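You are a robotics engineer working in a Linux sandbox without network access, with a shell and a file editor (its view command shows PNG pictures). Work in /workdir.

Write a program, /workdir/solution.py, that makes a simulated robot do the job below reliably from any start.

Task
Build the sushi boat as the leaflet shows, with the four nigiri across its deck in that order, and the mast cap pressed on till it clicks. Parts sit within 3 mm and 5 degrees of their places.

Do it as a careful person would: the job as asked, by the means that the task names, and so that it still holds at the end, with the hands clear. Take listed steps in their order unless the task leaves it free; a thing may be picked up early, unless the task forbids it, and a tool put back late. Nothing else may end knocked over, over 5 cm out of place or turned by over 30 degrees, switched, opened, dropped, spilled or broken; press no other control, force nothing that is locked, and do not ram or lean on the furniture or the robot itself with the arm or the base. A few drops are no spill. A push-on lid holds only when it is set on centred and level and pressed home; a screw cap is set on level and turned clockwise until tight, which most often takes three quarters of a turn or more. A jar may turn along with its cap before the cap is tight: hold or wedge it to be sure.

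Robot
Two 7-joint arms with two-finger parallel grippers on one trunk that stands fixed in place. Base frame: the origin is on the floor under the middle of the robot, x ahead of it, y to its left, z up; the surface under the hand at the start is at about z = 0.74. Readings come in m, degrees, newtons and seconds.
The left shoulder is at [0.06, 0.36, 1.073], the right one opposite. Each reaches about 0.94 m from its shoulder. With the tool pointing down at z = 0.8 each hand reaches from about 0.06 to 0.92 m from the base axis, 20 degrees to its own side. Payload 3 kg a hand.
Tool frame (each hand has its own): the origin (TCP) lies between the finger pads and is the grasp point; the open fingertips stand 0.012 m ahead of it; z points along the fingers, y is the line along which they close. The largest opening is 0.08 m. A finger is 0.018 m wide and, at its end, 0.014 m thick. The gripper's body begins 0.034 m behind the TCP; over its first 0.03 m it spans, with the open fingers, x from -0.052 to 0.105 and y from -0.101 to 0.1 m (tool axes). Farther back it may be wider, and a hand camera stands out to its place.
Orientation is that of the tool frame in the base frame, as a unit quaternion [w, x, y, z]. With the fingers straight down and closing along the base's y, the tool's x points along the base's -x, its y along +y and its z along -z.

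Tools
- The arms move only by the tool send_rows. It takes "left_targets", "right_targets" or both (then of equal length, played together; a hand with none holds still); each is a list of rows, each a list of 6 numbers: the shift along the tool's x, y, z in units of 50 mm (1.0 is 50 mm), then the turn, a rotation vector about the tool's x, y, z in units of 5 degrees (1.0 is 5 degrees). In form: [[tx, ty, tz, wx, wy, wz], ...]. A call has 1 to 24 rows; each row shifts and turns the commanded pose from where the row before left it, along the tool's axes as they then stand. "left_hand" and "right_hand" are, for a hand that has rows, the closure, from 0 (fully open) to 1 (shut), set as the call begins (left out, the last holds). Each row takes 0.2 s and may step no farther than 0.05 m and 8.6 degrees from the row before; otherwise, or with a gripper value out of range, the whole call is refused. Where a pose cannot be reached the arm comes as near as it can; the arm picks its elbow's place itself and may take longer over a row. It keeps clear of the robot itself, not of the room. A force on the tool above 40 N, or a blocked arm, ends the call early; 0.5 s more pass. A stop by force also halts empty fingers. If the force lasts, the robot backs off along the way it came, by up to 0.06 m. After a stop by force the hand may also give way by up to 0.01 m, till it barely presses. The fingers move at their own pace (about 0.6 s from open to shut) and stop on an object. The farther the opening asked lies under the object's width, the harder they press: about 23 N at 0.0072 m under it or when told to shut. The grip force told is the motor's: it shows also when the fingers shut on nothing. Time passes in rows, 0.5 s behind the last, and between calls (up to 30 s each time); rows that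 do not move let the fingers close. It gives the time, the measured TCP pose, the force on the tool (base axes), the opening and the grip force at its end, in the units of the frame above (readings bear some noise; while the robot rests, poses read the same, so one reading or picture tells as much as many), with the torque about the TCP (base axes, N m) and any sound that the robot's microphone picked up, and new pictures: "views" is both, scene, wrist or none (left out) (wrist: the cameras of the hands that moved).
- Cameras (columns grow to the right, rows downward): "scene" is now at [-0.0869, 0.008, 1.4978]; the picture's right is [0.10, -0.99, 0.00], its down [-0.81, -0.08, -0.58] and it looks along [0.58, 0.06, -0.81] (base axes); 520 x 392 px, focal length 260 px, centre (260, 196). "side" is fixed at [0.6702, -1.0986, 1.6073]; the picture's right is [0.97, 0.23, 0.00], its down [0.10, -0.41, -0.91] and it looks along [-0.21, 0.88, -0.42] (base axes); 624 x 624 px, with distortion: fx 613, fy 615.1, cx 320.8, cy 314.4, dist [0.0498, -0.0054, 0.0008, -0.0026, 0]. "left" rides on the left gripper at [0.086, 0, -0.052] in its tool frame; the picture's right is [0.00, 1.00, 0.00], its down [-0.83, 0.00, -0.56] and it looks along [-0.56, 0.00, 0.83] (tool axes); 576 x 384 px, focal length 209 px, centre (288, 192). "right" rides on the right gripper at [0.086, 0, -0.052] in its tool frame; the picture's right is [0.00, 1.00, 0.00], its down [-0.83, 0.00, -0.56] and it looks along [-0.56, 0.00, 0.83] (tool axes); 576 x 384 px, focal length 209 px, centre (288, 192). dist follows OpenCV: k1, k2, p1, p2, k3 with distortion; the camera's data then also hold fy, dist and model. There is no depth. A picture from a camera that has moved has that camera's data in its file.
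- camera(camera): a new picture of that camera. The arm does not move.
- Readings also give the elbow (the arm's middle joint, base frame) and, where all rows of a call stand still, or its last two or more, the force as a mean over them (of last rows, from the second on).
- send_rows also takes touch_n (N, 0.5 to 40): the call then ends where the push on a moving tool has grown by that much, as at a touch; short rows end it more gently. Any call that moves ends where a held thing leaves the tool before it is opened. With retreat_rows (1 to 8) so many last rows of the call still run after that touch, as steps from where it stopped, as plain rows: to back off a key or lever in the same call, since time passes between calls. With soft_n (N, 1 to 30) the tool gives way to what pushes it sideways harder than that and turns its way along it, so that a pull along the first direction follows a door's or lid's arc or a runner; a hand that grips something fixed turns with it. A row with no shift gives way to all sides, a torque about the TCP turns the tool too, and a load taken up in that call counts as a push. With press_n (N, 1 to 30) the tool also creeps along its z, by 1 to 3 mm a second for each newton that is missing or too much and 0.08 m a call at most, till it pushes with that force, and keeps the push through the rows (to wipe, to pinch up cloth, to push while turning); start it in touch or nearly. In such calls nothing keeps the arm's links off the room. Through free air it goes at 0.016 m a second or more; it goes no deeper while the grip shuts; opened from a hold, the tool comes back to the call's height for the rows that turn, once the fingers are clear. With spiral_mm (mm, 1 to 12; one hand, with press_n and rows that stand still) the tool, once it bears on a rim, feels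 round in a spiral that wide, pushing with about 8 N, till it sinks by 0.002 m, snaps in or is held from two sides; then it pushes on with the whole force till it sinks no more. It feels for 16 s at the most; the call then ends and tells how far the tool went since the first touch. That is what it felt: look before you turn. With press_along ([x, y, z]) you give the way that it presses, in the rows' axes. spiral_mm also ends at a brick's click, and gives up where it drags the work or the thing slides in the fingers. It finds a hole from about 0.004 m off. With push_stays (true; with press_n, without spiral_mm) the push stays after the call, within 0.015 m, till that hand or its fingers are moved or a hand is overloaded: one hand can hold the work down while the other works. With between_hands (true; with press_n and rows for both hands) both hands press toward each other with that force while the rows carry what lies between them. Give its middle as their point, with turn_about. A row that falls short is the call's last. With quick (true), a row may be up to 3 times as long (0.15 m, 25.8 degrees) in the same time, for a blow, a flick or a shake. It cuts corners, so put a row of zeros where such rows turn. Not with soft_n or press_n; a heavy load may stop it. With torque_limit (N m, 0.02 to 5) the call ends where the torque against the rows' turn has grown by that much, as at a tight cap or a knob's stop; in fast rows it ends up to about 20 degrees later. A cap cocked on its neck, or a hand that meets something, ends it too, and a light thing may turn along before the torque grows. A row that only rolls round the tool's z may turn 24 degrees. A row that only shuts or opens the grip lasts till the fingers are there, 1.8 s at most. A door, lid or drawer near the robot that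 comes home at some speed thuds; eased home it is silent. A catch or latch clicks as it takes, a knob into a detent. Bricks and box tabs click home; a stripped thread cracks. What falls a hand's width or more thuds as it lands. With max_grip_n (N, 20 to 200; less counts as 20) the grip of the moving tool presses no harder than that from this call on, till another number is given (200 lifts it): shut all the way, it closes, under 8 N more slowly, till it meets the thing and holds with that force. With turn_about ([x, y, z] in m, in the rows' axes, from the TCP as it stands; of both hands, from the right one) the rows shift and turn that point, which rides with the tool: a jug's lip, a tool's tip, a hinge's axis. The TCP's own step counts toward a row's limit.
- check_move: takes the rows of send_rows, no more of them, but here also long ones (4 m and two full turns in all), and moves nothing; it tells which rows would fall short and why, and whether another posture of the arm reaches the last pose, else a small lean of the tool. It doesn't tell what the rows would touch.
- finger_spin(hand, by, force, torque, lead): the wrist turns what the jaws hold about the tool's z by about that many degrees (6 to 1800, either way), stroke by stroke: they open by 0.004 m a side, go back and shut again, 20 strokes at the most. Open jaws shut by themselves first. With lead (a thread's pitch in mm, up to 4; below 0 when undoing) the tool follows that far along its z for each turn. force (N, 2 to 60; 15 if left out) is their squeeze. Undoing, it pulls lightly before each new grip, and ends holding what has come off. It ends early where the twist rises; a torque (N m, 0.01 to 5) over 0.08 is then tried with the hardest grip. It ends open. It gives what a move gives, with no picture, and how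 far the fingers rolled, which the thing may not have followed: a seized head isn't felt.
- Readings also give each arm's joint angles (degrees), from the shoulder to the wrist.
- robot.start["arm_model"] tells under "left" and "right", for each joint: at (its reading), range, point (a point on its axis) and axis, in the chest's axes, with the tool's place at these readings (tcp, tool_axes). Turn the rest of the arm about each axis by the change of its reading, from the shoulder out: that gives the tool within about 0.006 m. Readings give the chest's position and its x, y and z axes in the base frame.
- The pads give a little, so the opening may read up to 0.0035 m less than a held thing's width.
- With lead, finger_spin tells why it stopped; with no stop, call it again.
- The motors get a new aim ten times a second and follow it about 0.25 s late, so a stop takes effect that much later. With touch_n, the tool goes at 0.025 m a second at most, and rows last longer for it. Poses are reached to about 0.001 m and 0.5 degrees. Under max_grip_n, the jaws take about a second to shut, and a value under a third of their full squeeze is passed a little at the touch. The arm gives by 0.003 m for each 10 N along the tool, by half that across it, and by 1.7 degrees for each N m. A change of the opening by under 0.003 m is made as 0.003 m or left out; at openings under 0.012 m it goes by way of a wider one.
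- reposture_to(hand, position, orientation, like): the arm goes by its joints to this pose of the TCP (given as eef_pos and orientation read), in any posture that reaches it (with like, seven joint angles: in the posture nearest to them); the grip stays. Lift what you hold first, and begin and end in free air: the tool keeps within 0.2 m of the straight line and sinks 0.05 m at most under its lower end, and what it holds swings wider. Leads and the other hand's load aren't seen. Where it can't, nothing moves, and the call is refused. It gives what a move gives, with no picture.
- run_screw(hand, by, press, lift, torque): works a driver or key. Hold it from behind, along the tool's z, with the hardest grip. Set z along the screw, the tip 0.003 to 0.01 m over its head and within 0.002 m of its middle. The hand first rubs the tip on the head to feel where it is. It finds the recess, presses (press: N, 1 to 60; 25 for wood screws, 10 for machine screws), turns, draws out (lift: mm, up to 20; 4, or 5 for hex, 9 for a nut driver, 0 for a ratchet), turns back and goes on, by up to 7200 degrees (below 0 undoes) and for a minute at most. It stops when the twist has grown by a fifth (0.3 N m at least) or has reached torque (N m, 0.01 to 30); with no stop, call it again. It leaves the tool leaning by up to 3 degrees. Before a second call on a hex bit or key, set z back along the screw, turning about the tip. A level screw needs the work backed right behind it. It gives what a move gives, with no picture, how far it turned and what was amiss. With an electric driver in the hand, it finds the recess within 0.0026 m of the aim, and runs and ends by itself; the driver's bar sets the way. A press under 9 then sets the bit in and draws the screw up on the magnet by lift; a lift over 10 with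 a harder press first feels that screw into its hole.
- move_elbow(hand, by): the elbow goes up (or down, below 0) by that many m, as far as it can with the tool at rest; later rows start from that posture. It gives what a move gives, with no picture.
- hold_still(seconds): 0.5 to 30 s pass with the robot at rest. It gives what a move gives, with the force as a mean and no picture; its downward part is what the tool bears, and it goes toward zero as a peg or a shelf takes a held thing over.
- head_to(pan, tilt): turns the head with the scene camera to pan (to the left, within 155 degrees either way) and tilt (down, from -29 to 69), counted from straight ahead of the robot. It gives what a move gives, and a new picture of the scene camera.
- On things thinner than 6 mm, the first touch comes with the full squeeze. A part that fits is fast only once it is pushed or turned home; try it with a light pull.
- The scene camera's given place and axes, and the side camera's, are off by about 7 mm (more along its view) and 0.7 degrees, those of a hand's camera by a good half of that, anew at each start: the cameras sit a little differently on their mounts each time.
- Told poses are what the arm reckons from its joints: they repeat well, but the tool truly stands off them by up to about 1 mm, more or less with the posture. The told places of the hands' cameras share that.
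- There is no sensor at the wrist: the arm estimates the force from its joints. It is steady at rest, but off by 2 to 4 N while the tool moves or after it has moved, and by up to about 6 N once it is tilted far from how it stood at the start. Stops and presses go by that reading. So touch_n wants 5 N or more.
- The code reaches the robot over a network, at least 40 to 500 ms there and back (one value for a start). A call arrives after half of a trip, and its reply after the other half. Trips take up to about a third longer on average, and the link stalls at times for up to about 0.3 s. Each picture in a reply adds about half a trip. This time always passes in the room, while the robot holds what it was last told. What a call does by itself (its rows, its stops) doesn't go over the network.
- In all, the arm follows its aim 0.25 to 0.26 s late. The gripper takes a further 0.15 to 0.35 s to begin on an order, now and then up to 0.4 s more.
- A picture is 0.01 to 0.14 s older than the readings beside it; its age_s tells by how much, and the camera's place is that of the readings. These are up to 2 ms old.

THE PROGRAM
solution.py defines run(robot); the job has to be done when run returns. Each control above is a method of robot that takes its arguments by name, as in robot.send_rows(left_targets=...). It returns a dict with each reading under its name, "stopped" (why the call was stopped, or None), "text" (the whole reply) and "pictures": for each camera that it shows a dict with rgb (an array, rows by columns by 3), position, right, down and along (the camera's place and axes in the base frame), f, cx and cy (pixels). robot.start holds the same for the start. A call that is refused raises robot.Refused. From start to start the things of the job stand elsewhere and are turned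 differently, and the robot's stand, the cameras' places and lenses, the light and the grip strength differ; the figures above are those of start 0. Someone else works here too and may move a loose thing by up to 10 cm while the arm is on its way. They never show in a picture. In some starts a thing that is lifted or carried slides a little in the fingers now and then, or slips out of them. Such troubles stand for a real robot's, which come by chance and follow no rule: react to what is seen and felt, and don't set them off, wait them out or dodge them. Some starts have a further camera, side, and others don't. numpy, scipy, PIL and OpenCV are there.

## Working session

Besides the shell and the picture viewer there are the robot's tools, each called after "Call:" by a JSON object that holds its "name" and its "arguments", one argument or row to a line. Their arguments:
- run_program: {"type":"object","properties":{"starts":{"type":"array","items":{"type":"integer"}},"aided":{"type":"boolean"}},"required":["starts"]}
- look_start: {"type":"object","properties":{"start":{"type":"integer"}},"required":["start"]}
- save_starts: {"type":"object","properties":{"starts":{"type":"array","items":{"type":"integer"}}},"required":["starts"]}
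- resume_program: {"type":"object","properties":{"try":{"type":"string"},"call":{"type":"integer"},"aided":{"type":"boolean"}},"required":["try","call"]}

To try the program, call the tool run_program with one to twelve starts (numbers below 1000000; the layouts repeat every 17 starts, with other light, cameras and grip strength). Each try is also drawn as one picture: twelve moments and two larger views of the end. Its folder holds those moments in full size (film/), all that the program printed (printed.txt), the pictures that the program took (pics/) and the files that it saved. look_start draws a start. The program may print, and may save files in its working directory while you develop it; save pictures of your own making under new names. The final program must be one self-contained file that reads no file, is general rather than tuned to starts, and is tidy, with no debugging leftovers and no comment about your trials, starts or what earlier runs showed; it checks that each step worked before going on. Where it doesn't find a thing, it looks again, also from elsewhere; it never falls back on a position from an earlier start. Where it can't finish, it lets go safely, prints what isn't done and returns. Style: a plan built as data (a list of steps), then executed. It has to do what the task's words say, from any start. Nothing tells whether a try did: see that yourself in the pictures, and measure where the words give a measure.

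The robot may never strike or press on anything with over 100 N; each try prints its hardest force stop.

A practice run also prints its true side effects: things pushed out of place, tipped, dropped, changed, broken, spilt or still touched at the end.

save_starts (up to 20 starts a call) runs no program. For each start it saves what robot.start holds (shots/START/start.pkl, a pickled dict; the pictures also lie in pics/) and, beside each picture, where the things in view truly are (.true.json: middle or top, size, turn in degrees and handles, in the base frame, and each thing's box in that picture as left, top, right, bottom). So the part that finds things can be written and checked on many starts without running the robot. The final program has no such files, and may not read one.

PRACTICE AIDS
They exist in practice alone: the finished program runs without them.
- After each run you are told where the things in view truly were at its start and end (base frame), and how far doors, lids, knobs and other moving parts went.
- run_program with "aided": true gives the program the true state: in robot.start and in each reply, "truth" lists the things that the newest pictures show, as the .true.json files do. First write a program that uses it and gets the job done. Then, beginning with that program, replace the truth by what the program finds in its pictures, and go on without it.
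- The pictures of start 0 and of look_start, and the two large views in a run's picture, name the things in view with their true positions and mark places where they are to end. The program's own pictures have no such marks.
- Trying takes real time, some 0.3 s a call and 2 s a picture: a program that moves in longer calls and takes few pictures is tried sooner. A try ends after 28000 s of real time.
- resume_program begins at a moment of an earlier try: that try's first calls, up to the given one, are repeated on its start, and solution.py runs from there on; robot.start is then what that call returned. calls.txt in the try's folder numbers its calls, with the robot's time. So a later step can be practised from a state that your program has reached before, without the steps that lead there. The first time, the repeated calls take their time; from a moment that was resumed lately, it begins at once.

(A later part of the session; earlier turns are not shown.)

View /workdir/v/d.png

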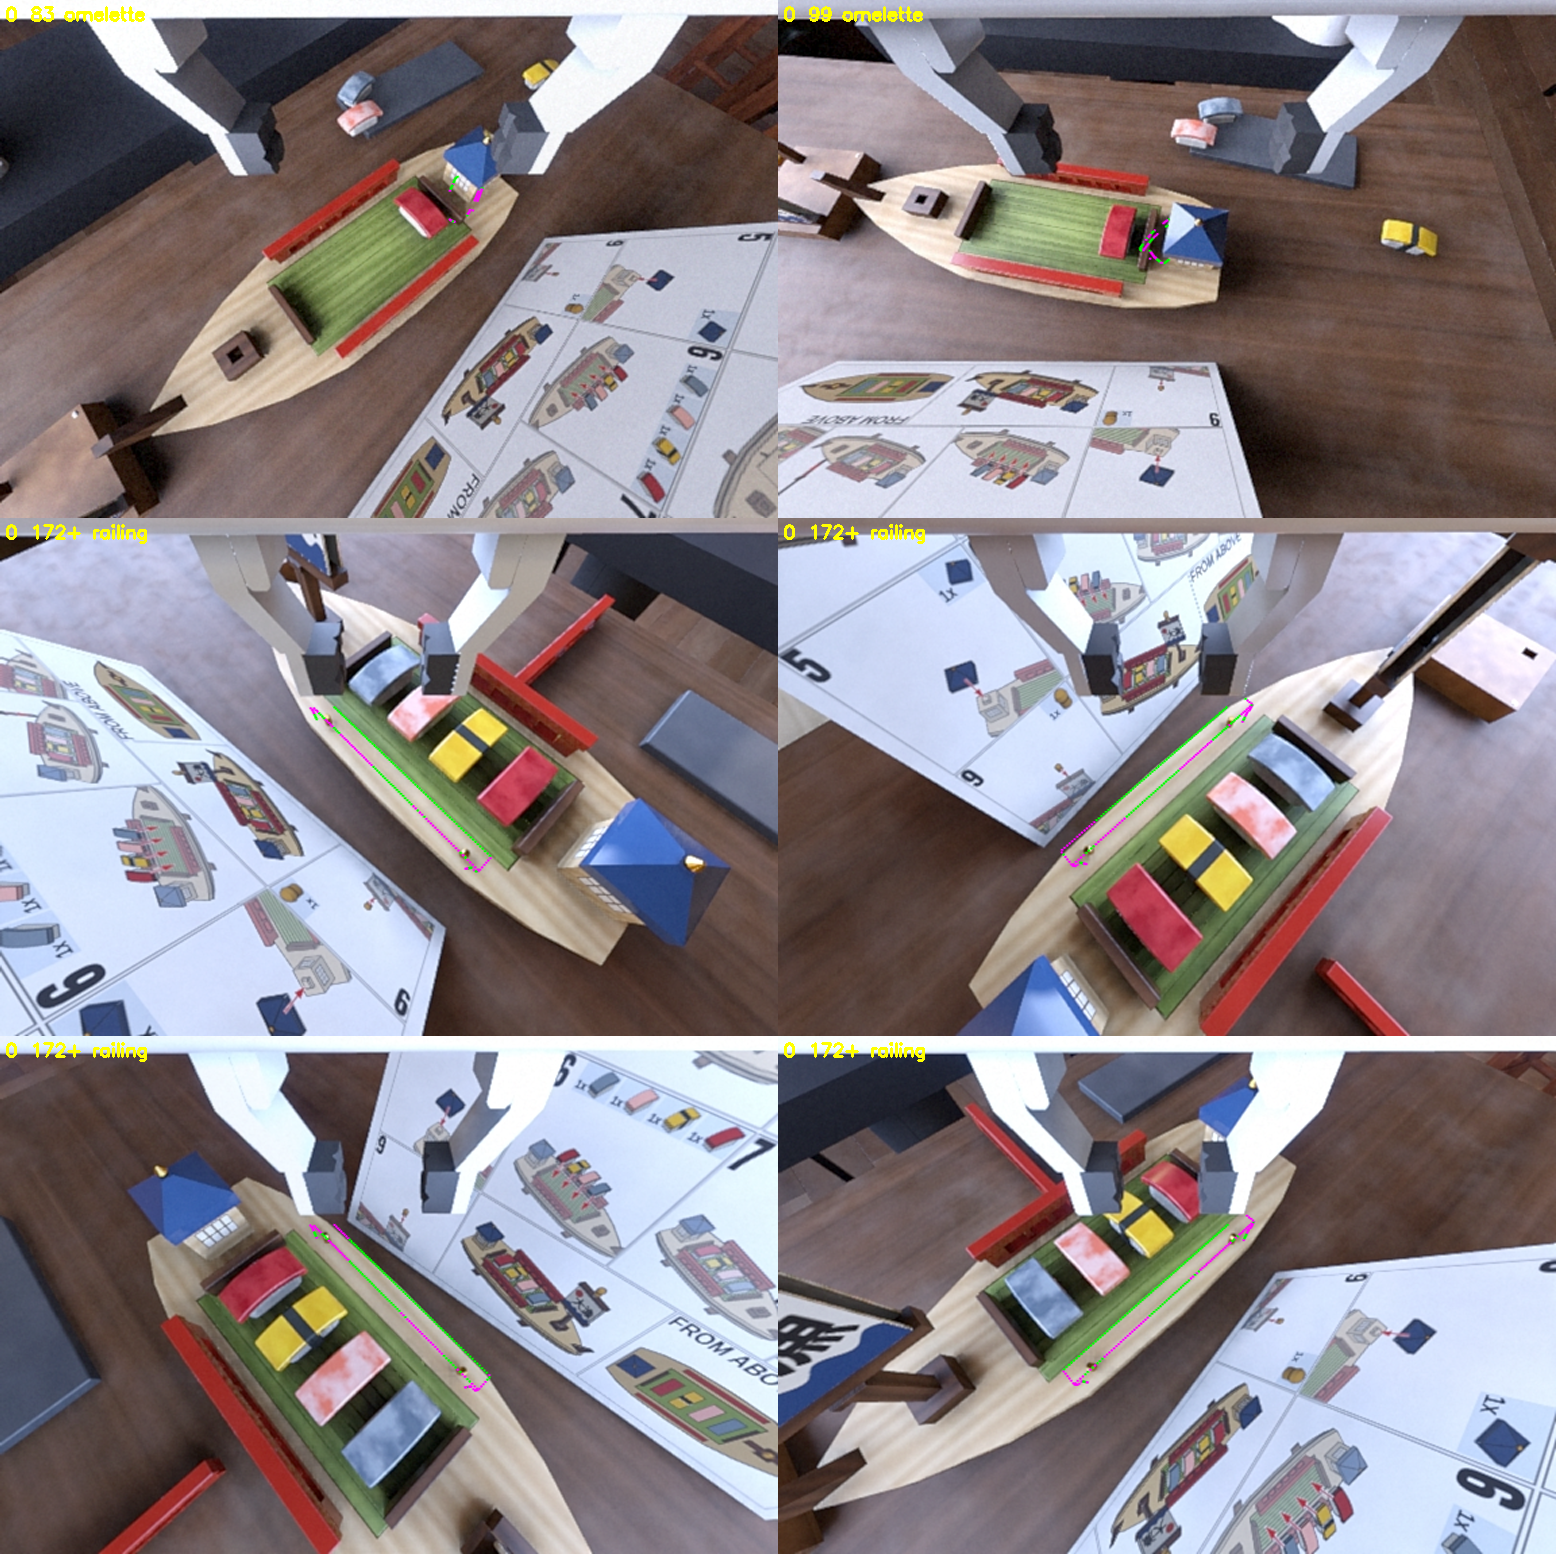

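```bash
cd /workdir && wc -l src/*.py && cat src/h_find.py src/n_job.py
```

```text
   101 src/a_base.py
   173 src/b_shape.py
    71 src/c_edges.py
    49 src/c_hues.py
    85 src/d_chain.py
   112 src/e_parts.py
   120 src/f_view.py
   150 src/g_fit.py
   235 src/h_find.py
   248 src/j_arm.py
    98 src/k_kit.py
    62 src/l_scene.py
   182 src/m_plan.py
   573 src/n_job.py
  2259 total


# ---------------------------------------------------------------- finding things

WORK_AREA = np.array([(0.22, -0.7), (0.86, 0.7)])
LEVELS = TABLE + np.array([0, 12, 26, HULL_TOP - 12, HULL_TOP]) * MM
merit_of = itemgetter(1)


class Search:
    """Tries poses of a thing, within a radius of a point, against the colours in some pictures."""

    def __init__(self, thing, views, scene, near=UP, radius=np.inf):
        self.thing, self.shape, self.views, self.scene = thing, thing.shape, views, scene
        self.near, self.radius = near, radius
        skin, probes = self.shape.skin, self.shape.probes
        self.points, self.normals = skin.points[probes], skin.normals[probes]
        materials, self.layers = np.unique(skin.colours[probes], return_inverse=True)
        self.maps = [view.evidence(materials, scene) for view in views]

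    def scores(self, poses):
        """For each pose: the evidence for it, and the most that these pictures could give."""
        if len(poses) > 1000:
            return np.hstack([self.scores(half) for half in np.array_split(poses, 2)])
        total, most = np.zeros((2, len(poses)))
        points, normals = self.points.T.astype(np.float32), self.normals.T.astype(np.float32)
        for view, maps in zip(self.views, self.maps):
            local = view.frame(self.thing) @ poses
            middles = self.middles(local)
            near = view.lens.covers(middles + [0, 0, 2 * self.shape.radius], 0)
            local = local[near].astype(np.float32)
            x, y, z = (local[:, :3, :3] @ points + local[:, :3, 3:]).transpose(1, 0, 2)
            scale = np.float32(view.lens.focal) / np.maximum(z, 0.01)
            columns, rows = (np.clip(value * scale + np.float32(centre + 0.5), 0, int(size - 1)).astype(np.int32)
                             for value, centre, size in zip((x, y), view.lens.centre, view.lens.size))
            facing = -((local[:, None, :3, 3] @ local[:, :3, :3])[:, 0] @ normals + (points * normals).sum(axis=0))
            weights, values = np.maximum(facing, 0), maps[self.layers, rows, columns]
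            share = 1 / np.linalg.norm(middles[near], axis=1) / len(self.layers)
            total[near] += share * (weights * (values + 0.2 * (values != 0))).sum(axis=1)
            most[near] += share * (weights * (values != 0)).sum(axis=1)
        return total, most

    def middles(self, poses):
        return poses[:, :3, :3] @ self.shape.middle + poses[:, :3, 3]

    def possible(self, poses):
        """Those of the poses that are in the work area and not inside another thing; a leaflet faces the robot."""
        middles = self.middles(poses)
        free = ((middles[:, :2] > WORK_AREA[0]) & (middles[:, :2] < WORK_AREA[1] + self.shape.radius / 2)).all(axis=1)
        free &= np.linalg.norm((middles - self.near)[:, :2], axis=1) < self.radius
        points = self.points[:15] @ poses[:, :3, :3].transpose(0, 2, 1) + poses[:, None, :3, 3]
        free &= points[:, :, 2].min(axis=1) > TABLE - 6 * MM
        if self.thing.name == 'leaflet':
            free &= poses[:, 0, 1] > 0.7
        for other in self.scene:
            back = inverse(other.pose)
            free &= ~other.shape.contains(apply(back, middles), 3 * MM)
            free[free] = other.shape.contains(apply(back, points[free]), -3 * MM).sum(axis=1) < 4
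        return poses[free]

    def guesses(self, layer, lifts, lean, count):
        """Poses that put some point of one material on the line of sight through a pixel of its colour."""
        rays, chances = [], []
        for view, maps in zip(self.views, self.maps):
            labels = cv2.connectedComponents((cv2.blur(maps[layer], (3, 3)) > 0.3).astype(np.uint8))[1]
            rows, columns = np.nonzero(labels)
            chances.append(np.minimum(1, (100 / np.bincount(labels.ravel())[labels[rows, columns]]) ** 0.5))
            sights = np.c_[(np.c_[columns, rows] - view.lens.centre) / view.lens.focal, np.ones(len(rows))]
            rays.append(np.c_[np.tile(view.pose[:3, 3], (len(rows), 1)), sights @ view.pose[:3, :3].T])
        rays, chances = np.vstack(rays), np.concatenate(chances)
        if not len(rays):
            return np.zeros((0, 4, 4))
        rays = RANDOM.choice(rays, 8 * count, p=chances / chances.sum())
        resting = [raised(rest, TABLE + lift * MM - self.shape.lowest(rest))
                   for rest in self.thing.rests or [np.eye(4)] for lift in lifts]
        poses = RANDOM.choice(resting, len(rays))
        spins = Rotation.from_rotvec(np.outer(RANDOM.uniform(0, 2 * np.pi, len(rays)), UP))
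        leans = Rotation.from_rotvec(RANDOM.normal(size=(len(rays), 3)) * lean * DEG)
        poses[:, :3, :3] = (spins * leans).as_matrix() @ poses[:, :3, :3]
        points = RANDOM.choice(self.points[self.layers == layer], len(rays))
        points = (poses[:, :3, :3] @ points[..., None])[..., 0] + poses[:, :3, 3]
        reach = (points[:, 2] - rays[:, 2]) / np.minimum(rays[:, 5], -0.01)
        poses[:, :3, 3] += rays[:, :3] + reach[:, None] * rays[:, 3:] - points
        return self.possible(poses)[:count]

    def varied(self, poses, steps):
        """The poses, each shifted and turned about the middle of the thing's colours by its step."""
        result = poses.copy()
        result[:, :3, :3] = Rotation.from_rotvec(steps[:, 3:]).as_matrix() @ poses[:, :3, :3]
        result[:, :3, 3] += steps[:, :3] + (poses - result)[:, :3, :3] @ self.points.mean(axis=0)
        return result

    def climb(self, poses, slack, rounds, brood=32):
        """Moves each pose, again and again, to the mean of the best among others near it."""
        spread = np.tile(slack * FIT_UNITS, (len(poses), 1))
        for _ in range(rounds):
            steps = RANDOM.normal(size=(len(poses), brood, 6)) * spread[:, None]
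            scores = self.scores(self.varied(np.repeat(poses, brood, axis=0), steps.reshape(-1, 6)))[0]
            best = np.take_along_axis(steps, np.argsort(-scores.reshape(-1, brood, 1), axis=1)[:, :6], axis=1)
            poses = self.varied(poses, best.mean(axis=1))
            spread = 0.55 * spread + 0.42 * np.sqrt((best ** 2).mean(axis=1))
        return poses

    def distinct(self, poses, count, distance, angle):
        """The best of the poses, without those that are near a better one."""
        poses, chosen = poses[np.argsort(-self.scores(poses)[0])], []
        while len(poses) and len(chosen) < count:
            chosen.append(poses[0])
            twins = (poses[0] @ self.thing.spins)[:, :3, :3].reshape(-1, 9)
            cosines = ((poses[:, :3, :3].reshape(-1, 9) @ twins.T).max(axis=1) - 1) / 2
            distances = np.linalg.norm(self.middles(poses) - self.middles(poses[:1]), axis=1)
            poses = poses[(distances > distance) | (cosines < np.cos(angle * DEG))]
        return np.reshape(chosen, (-1, 4, 4))

    def alternatives(self, pose):
        """Poses that are easily mistaken for this one: slid along the thing's length, or turned round."""
        offsets = np.linspace(-0.5, 0.5, 41) * self.shape.radius
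        offset = offsets[self.scores(pose @ np.array([shift(x) for x in offsets]))[0].argmax()]
        poses = [pose @ shift(offset)] if abs(offset) > 8 * MM else []
        if self.thing.folds == 1:
            poses.append(pose @ turn('z', 180))
        if tilt_of(pose) > 60:
            poses += [self.varied(pose[None], np.array([[0, 0, 0, 0, 0, k * np.pi / 2]]))[0] for k in (1, 2, 3)]
        return poses

    def edge_matches(self, pose):
        return sum(trace.match(3)[1].sum() for trace in traces(self.thing.at(pose), self.views, self.scene))

    def swept(self, pose):
        """The pose turned about the colour at the thing's tip, with its foot on the table, to where its edges show."""
        tip = self.points.mean(axis=0)
        place = apply(pose, tip)
        tilt = np.arccos(np.clip((place[2] - TABLE - 6 * MM) / tip[2], -1, 1)) / DEG
        poses = np.array([shift(*place) @ turn('z', angle) @ turn('y', tilt) @ shift(*-tip) for angle in range(0, 360, 2)])
        return max(self.possible(poses), key=self.edge_matches, default=pose)

    def slid(self, pose):
        """The pose fitted to the edges, and slid along the thing's length to where most of them show."""
        trial = self.thing.at(pose)
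        fit_resting(trial, self.views, self.scene)
        return max((trial.pose @ shift(x * MM) for x in range(-140, 141, 5)), key=self.edge_matches)

    def candidates(self, lifts, effort, lean):
        radius = np.linalg.norm(np.ptp(self.points, axis=0)) / 2
        step = np.clip(radius / MM / 12, min(4, radius / MM / 4), None)
        slack = np.array([step, step, min(step, 3), 8, 8, 15] if self.thing.rests else [step, step, 0, 0, 0, 8])
        counts = 10 * effort * np.bincount(self.layers)
        poses = np.vstack([self.guesses(layer, lifts, lean, count) for layer, count in enumerate(counts)])
        poses = self.distinct(poses, 24 * effort, radius / 2, 30)
        for rounds, count, scale in ((5, 6 * effort, 1), (14, 4 * effort, 0.6)):
            if len(poses):
                poses = self.distinct(self.possible(self.climb(poses, slack * scale, rounds)), count, radius / 4, 20)
        by_edges = {'mast': self.swept, 'leaflet': self.slid}.get(self.thing.name)
        return [by_edges(pose) for pose in poses[:4]] if by_edges else list(poses)

    def judge(self, pose):
        """The pose fitted to the edges, and how well colours and edges bear it out (0 if they don't).

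        Where the thing was last seen, its edges are enough: glare or shade may hide its colours.
        """
        trial = self.thing.at(pose)
        support = fit_resting(trial, self.views, self.scene)
        (total,), (most,) = self.scores(trial.pose[None])
        if self.thing.pose is not None and support > 0.5 and np.less(apart(trial.pose, self.thing.pose), (0.004, 5)).all():
            total = max(total, 0.2 * most)
        shown = most > 0.06 * len(self.views) ** 0.5 and support > trial.sharpness
        shown = shown and total > most * (0.15 if support < 0.6 else -0.1) and len(self.possible(trial.pose[None]))
        return trial.pose, (total + 0.2 * most) * support ** 2 * shown


def levelled(thing):
    """The thing's pose set flat on the surface that it seems to rest on."""
    ups = np.vstack([(rest @ thing.spins)[:, 2, :3] for rest in thing.rests or [np.eye(4)]]) @ thing.pose[:3, :3].T
    up = ups[ups[:, 2].argmax()]
    axis = np.cross(up, UP)
    pose = nudged(thing, np.r_[0, 0, 0, unit(axis) * np.arctan2(np.linalg.norm(axis), up[2]) / DEG])
    lifts = LEVELS - thing.shape.lowest(pose)
    return raised(pose, lifts[np.abs(lifts).argmin()])


def fit_resting(thing, views, scene):
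    """Fits a thing to the edges in the pictures, as lying flat unless it clearly leans; gives the support."""
    flat, leaning = thing.at(levelled(thing)), thing.at(thing.pose)
    support, thing.pose = fit(flat, LEVEL, views, scene), flat.pose
    other = 0.92 * fit(leaning, FREE, views, scene) if thing.rests else 0
    distance, angle = apart(leaning.pose, levelled(leaning))
    askew = (angle > 6 or distance > 4 * MM) and not thing.round
    clearly = other > support + (0 if askew else 0.15)
    if clearly and thing.shape.lowest(leaning.pose) > TABLE - 4 * MM:
        support, thing.pose = other, leaning.pose
    return support


def shows(thing, views, scene):
    """Whether the pictures show the thing at its pose: by its edges, or by some of them and by its colours."""
    trial = thing.at(thing.pose)
    adjust({trial: 3 * STEADY}, views, scene)
    support = edge_support(trial, views, scene)
    (colour,), _ = Search(trial, views, scene).scores(trial.pose[None])
    return support > 0.5 or (support > 0.6 * thing.sharpness and colour > 0.025 * len(views))


def hole_evidence(railing, views, scene):
    """How far the pictures show dark holes in the foot of a railing (above 0), or plain wood there (below 0)."""
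    total = 0
    for view, side in itertools.product(views, (-1, 1)):
        pose = view.frame(railing) @ railing.pose
        points = apply(pose, [(side * (PIN_X + k) * MM, 0, -0.2 * MM) for k in range(-9, 10)])
        pixels_across = 6 * MM * view.lens.focal / points[9, 2] * abs(unit(points[9]) @ pose[:3, 2])
        if pixels_across > 1.5 and view.unhidden(points, [railing, *scene]).all():
            light = sample(view.image, view.lens.project(points)).sum(axis=1) + 0.01
            total += pixels_across * (0.8 - (light[6:-6] / np.minimum(light[:-12], light[12:])).min())
    return total


def right_way_up(railing, views, scene):
    """The pose of a railing, which looks much the same both ways up but for its holes."""
    flipped = railing.at(railing.pose @ shift(z=25 * MM) @ turn('x', 180))
    if hole_evidence(flipped, views, scene) <= hole_evidence(railing, views, scene):
        return railing.pose
    fit(flipped, LEVEL, views, scene)
    return flipped.pose


def find(thing, views, scene, lifts, near, radius):
    """The pose at which both the colours and the edges show the thing, or None; lifts are heights (mm) to try."""
    search = Search(thing, views, scene, near, radius)
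    for effort, lean in ((2, 0), (6, 0), (6, 30))[:3 if thing.rests else 2]:
        poses = search.candidates(lifts, effort, lean) + ([] if thing.pose is None else [thing.pose])
        best = max(map(search.judge, poses), key=merit_of, default=(None, 0))
        if merit_of(best):
            for _ in range(2):
                best = max([best, *map(search.judge, search.alternatives(best[0]))], key=merit_of)
            return right_way_up(thing.at(best[0]), views, scene) if thing.name in RAILINGS else best[0]
    return None


# ---------------------------------------------------------------- doing the job

SURVEY = [(0.48, 0.33, 0), (0.53, 0.42, -90), (0.62, 0.33, 180), (0.56, 0.02, 180), (0.55, 0.02, 0), (0.53, 0.25, 90)]
ANY_LEVEL = (0, 12, HULL_TOP)
FIRST_FOUND = ('slate', 'deck', *RAILINGS, 'roof', 'cabin')
FEELERS = ((0, 0), (0, 0), (1.5, 0), (-1.5, 0), (0, 1.3), (0, -1.3), (3.2, 0), (-3.2, 0))  # mm along and across the pads


@dataclass
class Step:
    action: Callable
    part: str = 'parts'
    seat: tuple = (0, 0, 0)  # mm, in the frame of the base
    depth: float = 0         # mm that the part slides in or on
    push: float = 6          # N
    on: str = 'hull'         # what bears the part

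    def __str__(self):
        return f'{self.action.__name__} {self.part}'.replace('_', ' ')


class Builder:
    def __init__(self, robot):
        self.robot, self.scene = robot, Scene()
        self.arms = [Arm(robot, side) for side in ('left', 'right')]

    def base(self, step):
< truncated lines 281-517 >
...f, default=taker.leave), parking=bool(found))

    def lower(self, arm, pose, depth=0, push=6):
        """Sets the load down at a pose, the last mm of depth in or on its seat, or else lifts it off again."""
        thing = arm.load
        home = pose @ inverse(thing.pose)
        arm.settle(raised(home, (depth + 4) * MM))
        for force in (push, 2 * push)[:1 if thing.name == 'cap' else 2]:
            arm.move(raised(home, 0 if thing.soft else -(4 + 0.6 * force) * MM), 0.002, touch=force)
            if not depth:
                return True
            self.refit_load(arm, arm.take_picture())
            proud = (arm.pose @ thing.pose - pose)[2, 3] / MM
            if (-4 if thing.hangs or thing.round else -10) < proud < 2:  # a slim thing can sink beside its seat
                return True
            if not 0 < proud < depth - 2:
                break
        arm.move(raised(arm.aim, (depth + 10 - proud) * MM), 0.005, rest=0)
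        return False

    def release(self, arm, opening):
        """Opens the fingers where they are, and rises till they are clear."""
        thing, arm.load = arm.load, None
        thing.pose, thing.held = arm.pose @ thing.pose, False
        thing.misses.clear()
        arm.set_fingers(opening)
        arm.move(raised(arm.aim, 0.045), 0.01)

    def held_holds(self, arm, pose):
        """The ways to bring what the arm holds, as it now sits in the fingers, to a pose."""
        grip = Grip(inverse(arm.load.pose), arm.opening + 1.5 * MM)
        return holds(arm.load, pose, [grip], [arm], self.scene.obstacles(), ROOMS_TO_LEAVE)

    def parking_holds(self, arm):
        """The ways to set what the arm holds down on an open part of the table."""
        thing, scene = arm.load, self.scene
        found = self.held_holds(arm, arm.leave.pose) if arm.leave.parking else []
        for rest, spot in itertools.product(thing.rests or thing.falls[:1], scene.free_spots(thing, arm.aim[:3, 3])):
            found = found or [replace(hold, cost=hold.cost + extra) for pose in scene.parking_poses(thing, rest, spot)
                              for leaning, extra in tipped(thing, pose) for hold in self.held_holds(arm, leaning)]
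        return found

    def park(self, arm):
        """Sets what the arm holds down in the open, or else where it came from."""
        thing, hold = arm.load, min(self.parking_holds(arm), key=cost_of, default=arm.taken)
        depth = STAND_DEPTH * thing.at(hold.pose).stands
        self.go(arm, raised(hold.pose, (depth + 25) * MM) @ inverse(thing.pose))
        self.refit_load(arm, arm.take_picture())
        if not self.lower(arm, hold.pose, depth):
            raise Setback(f'cannot put the {thing.name} back')
        self.release(arm, hold.opening + 6 * MM)
        thing.pose = hold.pose if depth else levelled(thing)

    def line_up(self, arm, step, spin):
        """Brings the held part, turned by spin, just over its seat, and corrects both poses on the way down."""
        thing = arm.load

        def hovering(height):
            return raised(self.goal(step) @ spin, (step.depth + height) * MM) @ inverse(thing.pose)

        views = self.look_near(arm, hovering(0), 0.025)
        for height in (14, 7, None):
            self.refit_load(arm, views[-1])
            if thing.hangs or thing.round:
                fit(thing, HANGING if thing.hangs else ROLLING, views, self.scene.known())
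            self.refit_base(arm, step, views)
            if height:
                arm.settle(hovering(height))
                views.append(arm.take_picture())

    def insert(self, arm, step):
        """Pushes the held part home. Where it meets the rim of its seat, it is tried again a little to the side."""
        thing = arm.load
        for x, y in FEELERS:
            found = self.held_holds(arm, self.goal(step))
            if not found:
                break
            spin = inverse(self.goal(step)) @ found[0].pose
            self.line_up(arm, step, spin)
            across = arm.aim[:3, 1]
            aside = shift(*(x * np.cross(across, UP) + y * across) * MM)
            if self.lower(arm, aside @ self.goal(step) @ spin, step.depth, step.push):
                return self.release(arm, found[0].opening)
        if not found or thing.name != 'mast':  # the mast cannot stand by itself, so it stays in the hand
            self.park(arm)
        raise Setback(f'the {thing.name} did not go home')

    def in_place(self, step, arm, views):
        """Whether the pictures show the part on its seat; if they don't, it counts as loose again."""
        scene, thing = self.scene, self.scene[step.part]
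        self.refit_base(arm, step, views)
        before, goal = thing.pose, self.goal(step)
        thing.pose = goal
        shown = self.refit(thing, UPRIGHT if thing.soft else SEATED, views) and self.shows(thing, *views)
        error = (thing.middle - apply(goal, thing.shape.middle)) / MM
        angle = min(apart(thing.pose @ spin, goal)[1] for spin in thing.spins)
        good = shown and np.linalg.norm(error[:2]) < 2.3 and -5 < error[2] < 3 and (angle < 4 or thing.round)
        scene.built = [part for part in scene.built if part is not thing] + [thing] * bool(good)
        thing.pose = goal if good else before
        return good

    def shed(self, arm):
        """Finds a load that has left the fingers. One that is still in them is first set back by touch alone."""
        thing, origin = arm.load, arm.taken
        if arm.feels():
            if np.linalg.norm((arm.aim - origin.tool)[:2, 3]) > 5 * MM:
                with suppress(Setback):
                    self.go(arm, raised(origin.tool, 0.06))
            arm.move(raised(arm.aim, (origin.tool - arm.aim)[2, 3]), 0.002, touch=6)
        place = apply(arm.pose, thing.middle)
        arm.load, thing.held = None, False
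        thing.pose = min(origin.pose, arm.leave.pose, key=lambda pose: np.linalg.norm(pose[:3, 3] - place))
        arm.set_fingers(origin.opening)
        arm.move(raised(arm.aim, 0.03), 0.01, touch=10)
        self.search(thing, arm, place)

    def recover(self):
        """Backs off after a setback, and gives up a load that has slipped or that will go nowhere."""
        for arm in self.arms:
            if arm.load and (arm.stalls > 6 or not self.follow_load(arm, arm.take_picture())):
                self.shed(arm)
            elif arm.aim[2, 3] < 1.0:
                arm.move(raised(arm.aim, 0.03), 0.01, touch=10)

    def persist(self, attempt, tries=14):
        """Repeats an attempt till it succeeds."""
        trouble = None
        for _ in range(tries):
            try:
                if trouble:
                    self.recover()
                trouble = None
                if attempt():
                    return
            except Setback as setback:
                trouble = setback
                print('Setback:', setback)
        raise Setback(trouble or 'too many tries')

    def pick_up(self, step, take, leave):
        """Takes hold of a part, unless a close look shows that it needs another grip or is in its place already."""
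        thing, arm = self.scene[step.part], take.arm
        thing.misses[arm, take.grip] += 1
        hold = self.approach(thing, take)
        seated = np.linalg.norm((thing.pose - self.goal(step))[:3, 3]) < 0.012
        if not (seated and self.in_place(step, arm, self.look_near(arm, arm.aim, 0))) and hold:
            arm.leave, arm.stalls = leave, 0
            self.grasp(thing, hold, step.depth if seated else STAND_DEPTH * thing.stands)
            thing.misses[arm, take.grip] -= 1

    def ways(self, step, direct):
        """The holds to take and leave a part by. Where there are none, it is looked at anew, and then drawn out."""
        thing = self.scene[step.part]
        _, take, leave = choose(self.scene, thing, self.goal(step), self.arms, direct)
        if not take:
            self.search(thing, self.arm_near(thing.middle), thing.middle)
            _, take, leave = choose(self.scene, thing, self.goal(step), self.arms, direct)
        if not take:
            self.pull_out(thing)
            _, take, leave = choose(self.scene, thing, self.goal(step), self.arms, direct)
        return take, leave

    def carry(self, step, direct=True):
        """Takes a part to its seat, or to an open place on the way. Tells whether it got where it was meant to."""
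        thing = self.scene[step.part]
        if not thing.held:
            take, leave = self.ways(step, direct)
            if take:
                self.pick_up(step, take, leave)
            if not thing.held:
                return thing in self.scene.built
        arm = next(arm for arm in self.arms if arm.load)
        arm.stalls += 1
        if arm.leave.parking or arm.stalls > 3:
            self.park(arm)
            return not direct
        if arm.leave.onward:
            self.hand_over(arm)
            return False
        self.insert(arm, step)
        return self.stays(step, arm, self.look_near(arm, arm.aim, 0.01))

    def shut_in(self, step):
        """The later steps whose parts would be hard to get at once this step is done."""
        scene, part = self.scene, self.scene[step.part]
        seated = apply(self.goal(step), part.shape.skin.points)
        for later in PLAN[PLAN.index(step) + 1:]:
            thing = scene.things.get(later.part)
            if later.action is step.action and not thing.hangs and cKDTree(seated).query(thing.middle)[0] < 0.2:
                now, then = (holds(thing, thing.pose, thing.grips, self.arms, obstacles, ROOMS_TO_TAKE)
                             for obstacles in (scene.obstacles(thing), np.vstack([scene.obstacles(thing, part), seated])))
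                if now and (not then or then[0].cost > now[0].cost + 4):
                    yield later

    def stays(self, step, arm, views):
        """Whether a part that was built in is in its place: by these pictures, or else by more from all round."""
        thing = self.scene[step.part]
        for distance in (None, 0.21, 0.18):
            with suppress(Setback):
                if self.in_place(step, arm, self.look_round(arm, thing.middle, distance) if distance else views):
                    return True
        self.scene.built = [part for part in self.scene.built if part is not thing]
        return False

    def undone(self, steps):
        """Those of the steps whose parts have left their places. What bears a part that is in place is so, too."""
        middle = apply(self.scene['hull'].pose, (-0.04, 0, 0))
        arm, sound = self.arm_near(middle), {'cap'} if self.clicked else set()
        views = self.look_round(arm, middle, 0.24)
        for step in reversed(steps):
            if step.part in sound or self.stays(step, arm, views):
                sound |= {step.part, step.on}
        return [step for step in steps if step.part not in sound]

    def mend(self, steps):
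        """Builds in again what has come undone of these steps, and tells whether nothing had."""
        undone = self.undone(steps)
        for step in reversed(undone):
            thing = self.scene[step.part]
            self.search(thing, self.arm_near(thing.middle), thing.middle)
            if step is not undone[0] and thing.shape.lowest(thing.pose) > TABLE + 0.02:
                self.persist(lambda: self.carry(step, direct=False))
        for step in undone:
            self.build_in(step)
        return not undone

    # ---- the steps

    def build_in(self, step):
        for later in self.shut_in(step):
            self.persist(lambda: self.carry(later, direct=False))
        try:
            self.persist(lambda: self.carry(step), tries=8)
        except Setback:
            self.let_go()
            self.inspect(step)
            self.persist(lambda: self.carry(step))

    def inspect(self, step):
        """Looks over all that was built in before this step, and mends it if need be."""
        steps = [earlier for earlier in PLAN[:PLAN.index(step)] if earlier.action is Builder.build_in]
        self.persist(lambda: self.mend(steps), tries=5)

    def press_home(self, step):
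        """Presses on the cap's tip with the shut fingers, harder and harder, till it clicks."""
        cap = self.scene[step.part]
        on_tip = grips((0, 0, cap.shape.high[2] / MM + 12), 0)

        def attempt():
            found = holds(cap, self.goal(step), on_tip, self.arms, self.scene.obstacles(cap), ROOMS_TO_LEAVE)
            if not found:
                raise Setback('found no way to press the cap')
            arm = found[0].arm
            seat = inverse(self.goal(step)) @ found[0].tool
            if not self.stays(step, arm, self.look_near(arm, found[0].tool, 0.025)):
                return self.build_in(step)
            self.go(arm, raised(self.goal(step) @ seat, 0.025))
            arm.set_fingers(0)
            arm.settle(raised(self.goal(step) @ seat, 0.006))
            touched = not arm.move(raised(arm.aim, -0.014), 0.002, touch=6)
            for force in (12, 18, 24, 30):
                if touched and not self.clicked:
                    arm.press(force)
            arm.move(raised(self.goal(step) @ seat, 0.04), 0.01)
            return self.clicked

        self.persist(lambda: self.clicked or attempt(), tries=5)

    @property
    def clicked(self):
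        return any('snap' in arm.sounds for arm in self.arms)

    def let_go(self):
        """Sets down whatever is still held, and takes the hands away."""
        for arm in self.arms:
            with suppress(Setback):
                self.persist(lambda: not arm.load or self.park(arm), tries=4)
            with suppress(Setback):
                self.persist(lambda: not arm.load or self.shed(arm), tries=3)
            with suppress(Setback):
                self.persist(lambda: arm.at_home or self.withdraw(arm), tries=5)


PLAN = [
    Step(Builder.survey),
    Step(Builder.build_in, 'deck', (0, 0, -12), depth=12, push=10),
    Step(Builder.build_in, RAILINGS[0], (0, PIN_Y, 0), depth=10, push=12),
    Step(Builder.build_in, RAILINGS[1], (0, -PIN_Y, 0), depth=10, push=12),
    Step(Builder.build_in, 'cabin', (PEG, 0, 0), depth=10, push=8),
    Step(Builder.build_in, 'roof', (PEG, 0, 38), depth=8, push=8, on='cabin'),
    *(Step(Builder.build_in, name, (x, 0, 0), on='deck') for name, x in zip(NIGIRI, (-69, -23, 23, 69))),
    Step(Builder.build_in, 'mast', (SOCKET, 0, -12), depth=26, push=9),
    Step(Builder.build_in, 'sail', (0, 0, 80), depth=101, push=8, on='mast'),
    Step(Builder.build_in, 'cap', (0, 0, 93), depth=8, on='sail'),
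    Step(Builder.press_home, 'cap', (0, 0, 93), depth=8, on='sail'),
    Step(Builder.inspect),
]


def run(robot):
    builder = Builder(robot)
    for number, step in enumerate(PLAN):
        try:
            step.action(builder, step)
        except Setback as setback:
            print(f'Stopped: {setback}. Not done:', ', '.join(map(str, PLAN[number:])))
            break
    builder.let_go()
```

```bash
cd /workdir && sed -n 22,290p src/n_job.py
```

```text
class Builder:
    def __init__(self, robot):
        self.robot, self.scene = robot, Scene()
        self.arms = [Arm(robot, side) for side in ('left', 'right')]

    def base(self, step):
        """The mast and the sail have some play, so each is the base for what goes on it; else the hull is."""
        return self.scene[step.on if self.scene[step.on].hangs else 'hull']

    def goal(self, step):
        return self.base(step).pose @ shift(*np.multiply(step.seat, MM))

    def arm_near(self, point):
        return self.arms[int(point[1] < 0)]

    # ---- moving and looking

    def travel(self, arm, goal):
        others = [other.body() for other in self.arms if other is not arm and not other.at_home]
        arm.travel(goal, np.vstack([self.scene.obstacles(), *others]))

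    def withdraw(self, arm):
        if not arm.at_home:
            self.travel(arm, arm.home)

    def go(self, arm, goal):
        for other in self.arms:
            if other is not arm:
                self.withdraw(other)
        self.travel(arm, goal)

    def look_near(self, arm, tool, height):
        """Pictures from both sides, and then from this height (m) above a pose of the tool."""
        aside, above = tool[:3, 1], raised(tool, height)
        back, views = unit(np.cross(aside, UP)), []
        level = max(0, -tool[:3, 2] @ back) ** 2
        for side in (1, -1):
            offsets = ((50 + 35 * level) * back + 35 * side * aside + (20 - 45 * level) * UP,
                       90 * level * back + 45 * side * aside + 30 * UP)
            poses = (shift(*offset * MM) @ above for offset in offsets)
            pose = next((pose for pose in poses if arm.can_reach(pose, self.scene.obstacles())), None)
            if pose is not None:
                self.go(arm, pose)
                views.append(arm.take_picture())
        self.go(arm, above)
        return views + [arm.take_picture()]

    def look_over(self, arm, stations, distance):
        """Pictures from high up; a station is a point to look at and a bearing to look along."""
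        views = []
        for point, bearing in stations:
            pose = arm.camera.viewpoint(np.array(point), distance, bearing, 70)
            if arm.can_reach(pose, self.scene.obstacles()):
                self.go(arm, pose)
                views.append(arm.take_picture())
        return views

    def look_round(self, arm, point, distance):
        first = RANDOM.uniform(-135, -45)
        return self.look_over(arm, [(point, first + 90 * k) for k in range(4)], distance)

    def look_everywhere(self, arms, distance=0.36):
        return [view for arm in arms for view in self.look_over(
            arm, [((x, arm.outward * y, TABLE), arm.outward * bearing) for x, y, bearing in SURVEY], distance)]

    def spot(self, thing, views, lifts=(0, 12), near=UP, radius=np.inf):
        """Looks for a thing in these pictures, and tells whether it is there."""
        model, others = self.scene.as_built(thing)
        lifts = lifts if thing.rests or len(lifts) == 1 else [0]
        pose = find(model, views, others, lifts, near, radius) if views else None
        if pose is not None:
            self.scene.relocate(thing, pose)
        return pose is not None

    def locate(self, thing, views, near=UP, radius=np.inf):
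        """Like spot, for a thing that has been seen before and may since have come to lie anywhere."""
        perched = thing.stands or thing.shape.lowest(thing.pose) > LEVELS[-1] + 0.02
        if perched and self.refit(thing, UPRIGHT, views) and self.shows(thing, *views):
            return True
        return self.spot(thing, views, ANY_LEVEL, near, radius)

    def search(self, thing, arm, near):
        """Finds a thing that isn't where it was thought to be: round that place first, then everywhere."""
        thing.allow_falls()
        for distance in (0.36, 0.24):
            views = self.look_round(arm, (*near[:2], TABLE), distance)
            if self.locate(thing, views, near, 0.2):
                return
        if not self.locate(thing, views + self.look_everywhere([arm] if arm.load else self.arms)):
            raise Setback(f'cannot find the {thing.name}')

    def survey(self, step):
        """Finds everything, and from the same pictures how the cameras sit on the hands."""
        scene, views = self.scene, [arm.take_picture() for arm in self.arms]

        def must_spot(name, lifts=(0, 12)):
            for distance in (0.42, 0.33, None):
                if self.spot(scene[name], views, lifts):
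                    return
                if distance:
                    views.extend(self.look_everywhere(self.arms, distance))
            raise Setback(f'cannot find the {name}')

        def calibrate(names, reaches):
            for name in names:
                scene[name].pose = levelled(scene[name])
            adjust({scene[name]: FLAT for name in names}, views, scene.known(), reaches, [arm.camera for arm in self.arms])

        views += self.look_everywhere(self.arms)
        must_spot('hull')
        calibrate(['hull'], (14, 12, 12, 10, 10, 8, 8, 6, 6, 4, 4, 3, 3, 2))
        scene['hull'].sharpness = Thing.sharpness
        for name in ('leaflet', *FIRST_FOUND):
            must_spot(name)
        calibrate(['hull', *FIRST_FOUND], (8, 8, 6, 6, 5, 5, 4, 4, 3, 3, 2, 2, 1.5, 1.5))
        for name in NIGIRI:
            must_spot(name)
        must_spot('sail', [SAIL_ON_STAND[2, 3] / MM])
        stands = [scene['stand'].at(pose @ inverse(SAIL_ON_STAND)) for pose in scene['sail'].pose @ scene['sail'].spins]
        scene['stand'].pose = max(stands, key=lambda stand: fit(stand, LEVEL, views, scene.known())).pose
        scene['mast'].pose, scene['sail'].pose = scene['stand'].pose @ [MAST_IN_STAND, SAIL_ON_STAND]
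        must_spot('cap')
        scene.mark_ground()

    def refit(self, thing, slack, views):
        """Corrects the pose of a thing if these pictures show it near there, and tells whether they do."""
        trial = thing.at(thing.pose)
        shown = track(trial, slack, views, self.scene.known()) > thing.sharpness
        if shown:
            self.scene.relocate(thing, trial.pose)
        return shown

    def refit_base(self, arm, step, views):
        """Corrects the pose of the hull, where it is in view, and of the part that the step builds on."""
        scene, hull, base = self.scene, self.scene['hull'], self.base(step)
        scene.relocate(hull, levelled(hull))
        in_view = sum(len(view.edges_of(hull, scene.known())) for view in views) > 60
        shown = not in_view or self.refit(hull, LEVEL, views)
        if not shown or (base is not hull and not self.refit(base, IN_SOCKET, views)):
            self.search(hull, arm, hull.middle)
            raise Setback(f'the {base.name} was not where it had been')

    def follow_load(self, arm, view):
        """Follows what the arm holds if it has slid in the fingers, and tells whether it still sits well there."""
        if not arm.feels() or arm.opening < 0.8 * arm.gripped:
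            return False
        downs = -np.array([arm.pose[2, :3], arm.taken.tool[2, :3]])
        pose = pose_in_hand(arm.load, view, self.scene.known(), downs[:1 if downs[0] @ downs[1] > 0.97 else 2])
        if pose is not None:
            arm.load.pose = pose
        return pose is not None

    def refit_load(self, arm, view):
        if not self.follow_load(arm, view):
            raise Setback(f'the {arm.load.name} has slipped')

    # ---- taking and leaving

    def shows(self, thing, *views):
        return shows(thing, views, self.scene.known(thing))

    def gone(self, thing, view):
        """Whether the picture shows the place of a thing without it."""
        in_view, unhidden = (len(view.edges_of(thing, others)) for others in ([], self.scene.known()))
        return unhidden > in_view / 2 and not self.shows(thing, view)

    def approach(self, thing, hold):
        """Goes above a thing and looks again. Gives the hold as it is now, or None if that one won't do any more."""
        arm, before = hold.arm, thing.middle
        roomy = arm.clearance(raised(hold.tool, 0.05), self.scene.obstacles(), FULLY_OPEN) > 0.005
        arm.set_fingers(FULLY_OPEN if roomy else hold.opening)
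        views = self.look_near(arm, hold.tool, 0.05)
        if not self.locate(thing, views, before, 0.14) or self.gone(thing, views[-1]):
            self.search(thing, arm, before)
            return None
        again = holds(thing, thing.pose, [hold.grip], [arm], self.scene.obstacles(thing), ROOMS_TO_KEEP)
        return next((new for new in again if np.less(apart(new.tool, hold.tool), (0.02, 20)).all()), None)

    def close_on(self, thing, hold):
        """Brings the open fingers the last of the way to a hold, and shuts them."""
        arm, width = hold.arm, hold.grip.width
        if not arm.move(hold.tool, 0.004, touch=6) and apart(arm.pose, hold.tool)[0] > 2 * MM:
            raise Setback(f'a finger met something at the {thing.name}')
        if thing.soft:
            arm.squeeze_gently(width, hold.opening)
        else:
            arm.set_fingers(0)
        if not (arm.feels() and 0.5 * width < arm.opening < width + 5 * MM):
            arm.set_fingers(hold.opening)
            raise Setback(f'missed the {thing.name}')
        arm.load, arm.taken, arm.gripped, thing.held = thing, hold, arm.opening, True
        thing.pose = shift(*(inverse(arm.pose) @ hold.tool)[:3, 3] * [1, 0, 1]) @ inverse(hold.grip.pose)

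    def grasp(self, thing, hold, depth):
        """Takes hold of a thing and lifts it clear of the depth (mm) that it is sunk in or on something."""
        arm = hold.arm
        arm.set_fingers(hold.opening)
        top = apply(thing.pose, thing.shape.corners)[:, 2].max()
        arm.settle(raised(hold.tool, np.clip(top + 0.017 - hold.tool[2, 3], 0.02, 0.04)))
        if self.gone(thing, arm.take_picture()):
            raise Setback(f'the {thing.name} is no longer there')
        self.close_on(thing, hold)
        adjust({thing: JUST_GRIPPED}, [arm.take_picture()], self.scene.known())
        arm.move(raised(arm.aim, (depth + 25) * MM), 0.005)
        self.refit_load(arm, arm.take_picture())

    def pull_out(self, thing):
        """Draws a thing out into the open with the shut fingers on its top."""
        tip, pull = way_out(self.scene, thing, self.arms)
        arm, pressing = tip.arm, raised(tip.tool, -(1.5 if thing.soft else 4) * MM)
        arm.set_fingers(0)
        self.go(arm, raised(tip.tool, 0.025))
        arm.move(pressing, 0.003)
        arm.move(pull @ pressing, 0.004)
        thing.pose = pull @ thing.pose
        arm.move(raised(arm.aim, 0.04), 0.01)
        self.search(thing, arm, thing.middle)

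    def hand_over(self, giver):
        """Holds the load out, and has the other hand take it."""
        thing, hold, views = giver.load, giver.leave.onward, []
        taker = hold.arm
        self.go(giver, giver.leave.pose @ inverse(thing.pose))
        self.refit_load(giver, giver.take_picture())
        offered = replace(thing, pose=giver.pose @ thing.pose @ hold.pose, held=False)
        taker.set_fingers(hold.opening)
        self.travel(taker, offered.pose @ hold.grip.pose @ STAND_OFF)
        try:
            for distance in (0.06, 0.03):
                taker.move(offered.pose @ hold.grip.pose @ shift(z=-distance))
                views.append(taker.take_picture())
            track(offered, FREE, views, self.scene.known(thing))
            self.close_on(thing, replace(hold, pose=offered.pose))
            giver.load = None
            taker.taken = taker.leave = replace(hold, pose=giver.taken.pose)
        finally:
            empty = hold if giver.load else giver.taken
            empty.arm.set_fingers(empty.opening)
            empty.arm.move(empty.arm.aim @ STAND_OFF, 0.01)
            self.withdraw(empty.arm)
        fit(thing, BETWEEN_PADS, [taker.take_picture()], self.scene.known())
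        found = [] if thing.hangs else self.parking_holds(taker)
        taker.leave = replace(min(found, key=cost_of, default=taker.leave), parking=bool(found))

    def lower(self, arm, pose, depth=0, push=6):
        """Sets the load down at a pose, the last mm of depth in or on its seat, or else lifts it off again."""
        thing = arm.load
        home = pose @ inverse(thing.pose)
        arm.settle(raised(home, (depth + 4) * MM))
        for force in (push, 2 * push)[:1 if thing.name == 'cap' else 2]:
            arm.move(raised(home, 0 if thing.soft else -(4 + 0.6 * force) * MM), 0.002, touch=force)
            if not depth:
                return True
            self.refit_load(arm, arm.take_picture())
            proud = (arm.pose @ thing.pose - pose)[2, 3] / MM
            if (-4 if thing.hangs or thing.round else -10) < proud < 2:  # a slim thing can sink beside its seat
                return True
            if not 0 < proud < depth - 2:
                break
        arm.move(raised(arm.aim, (depth + 10 - proud) * MM), 0.005, rest=0)
        return False

    def release(self, arm, opening):
        """Opens the fingers where they are, and rises till they are clear."""
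        thing, arm.load = arm.load, None
        thing.pose, thing.held = arm.pose @ thing.pose, False
        thing.misses.clear()
```

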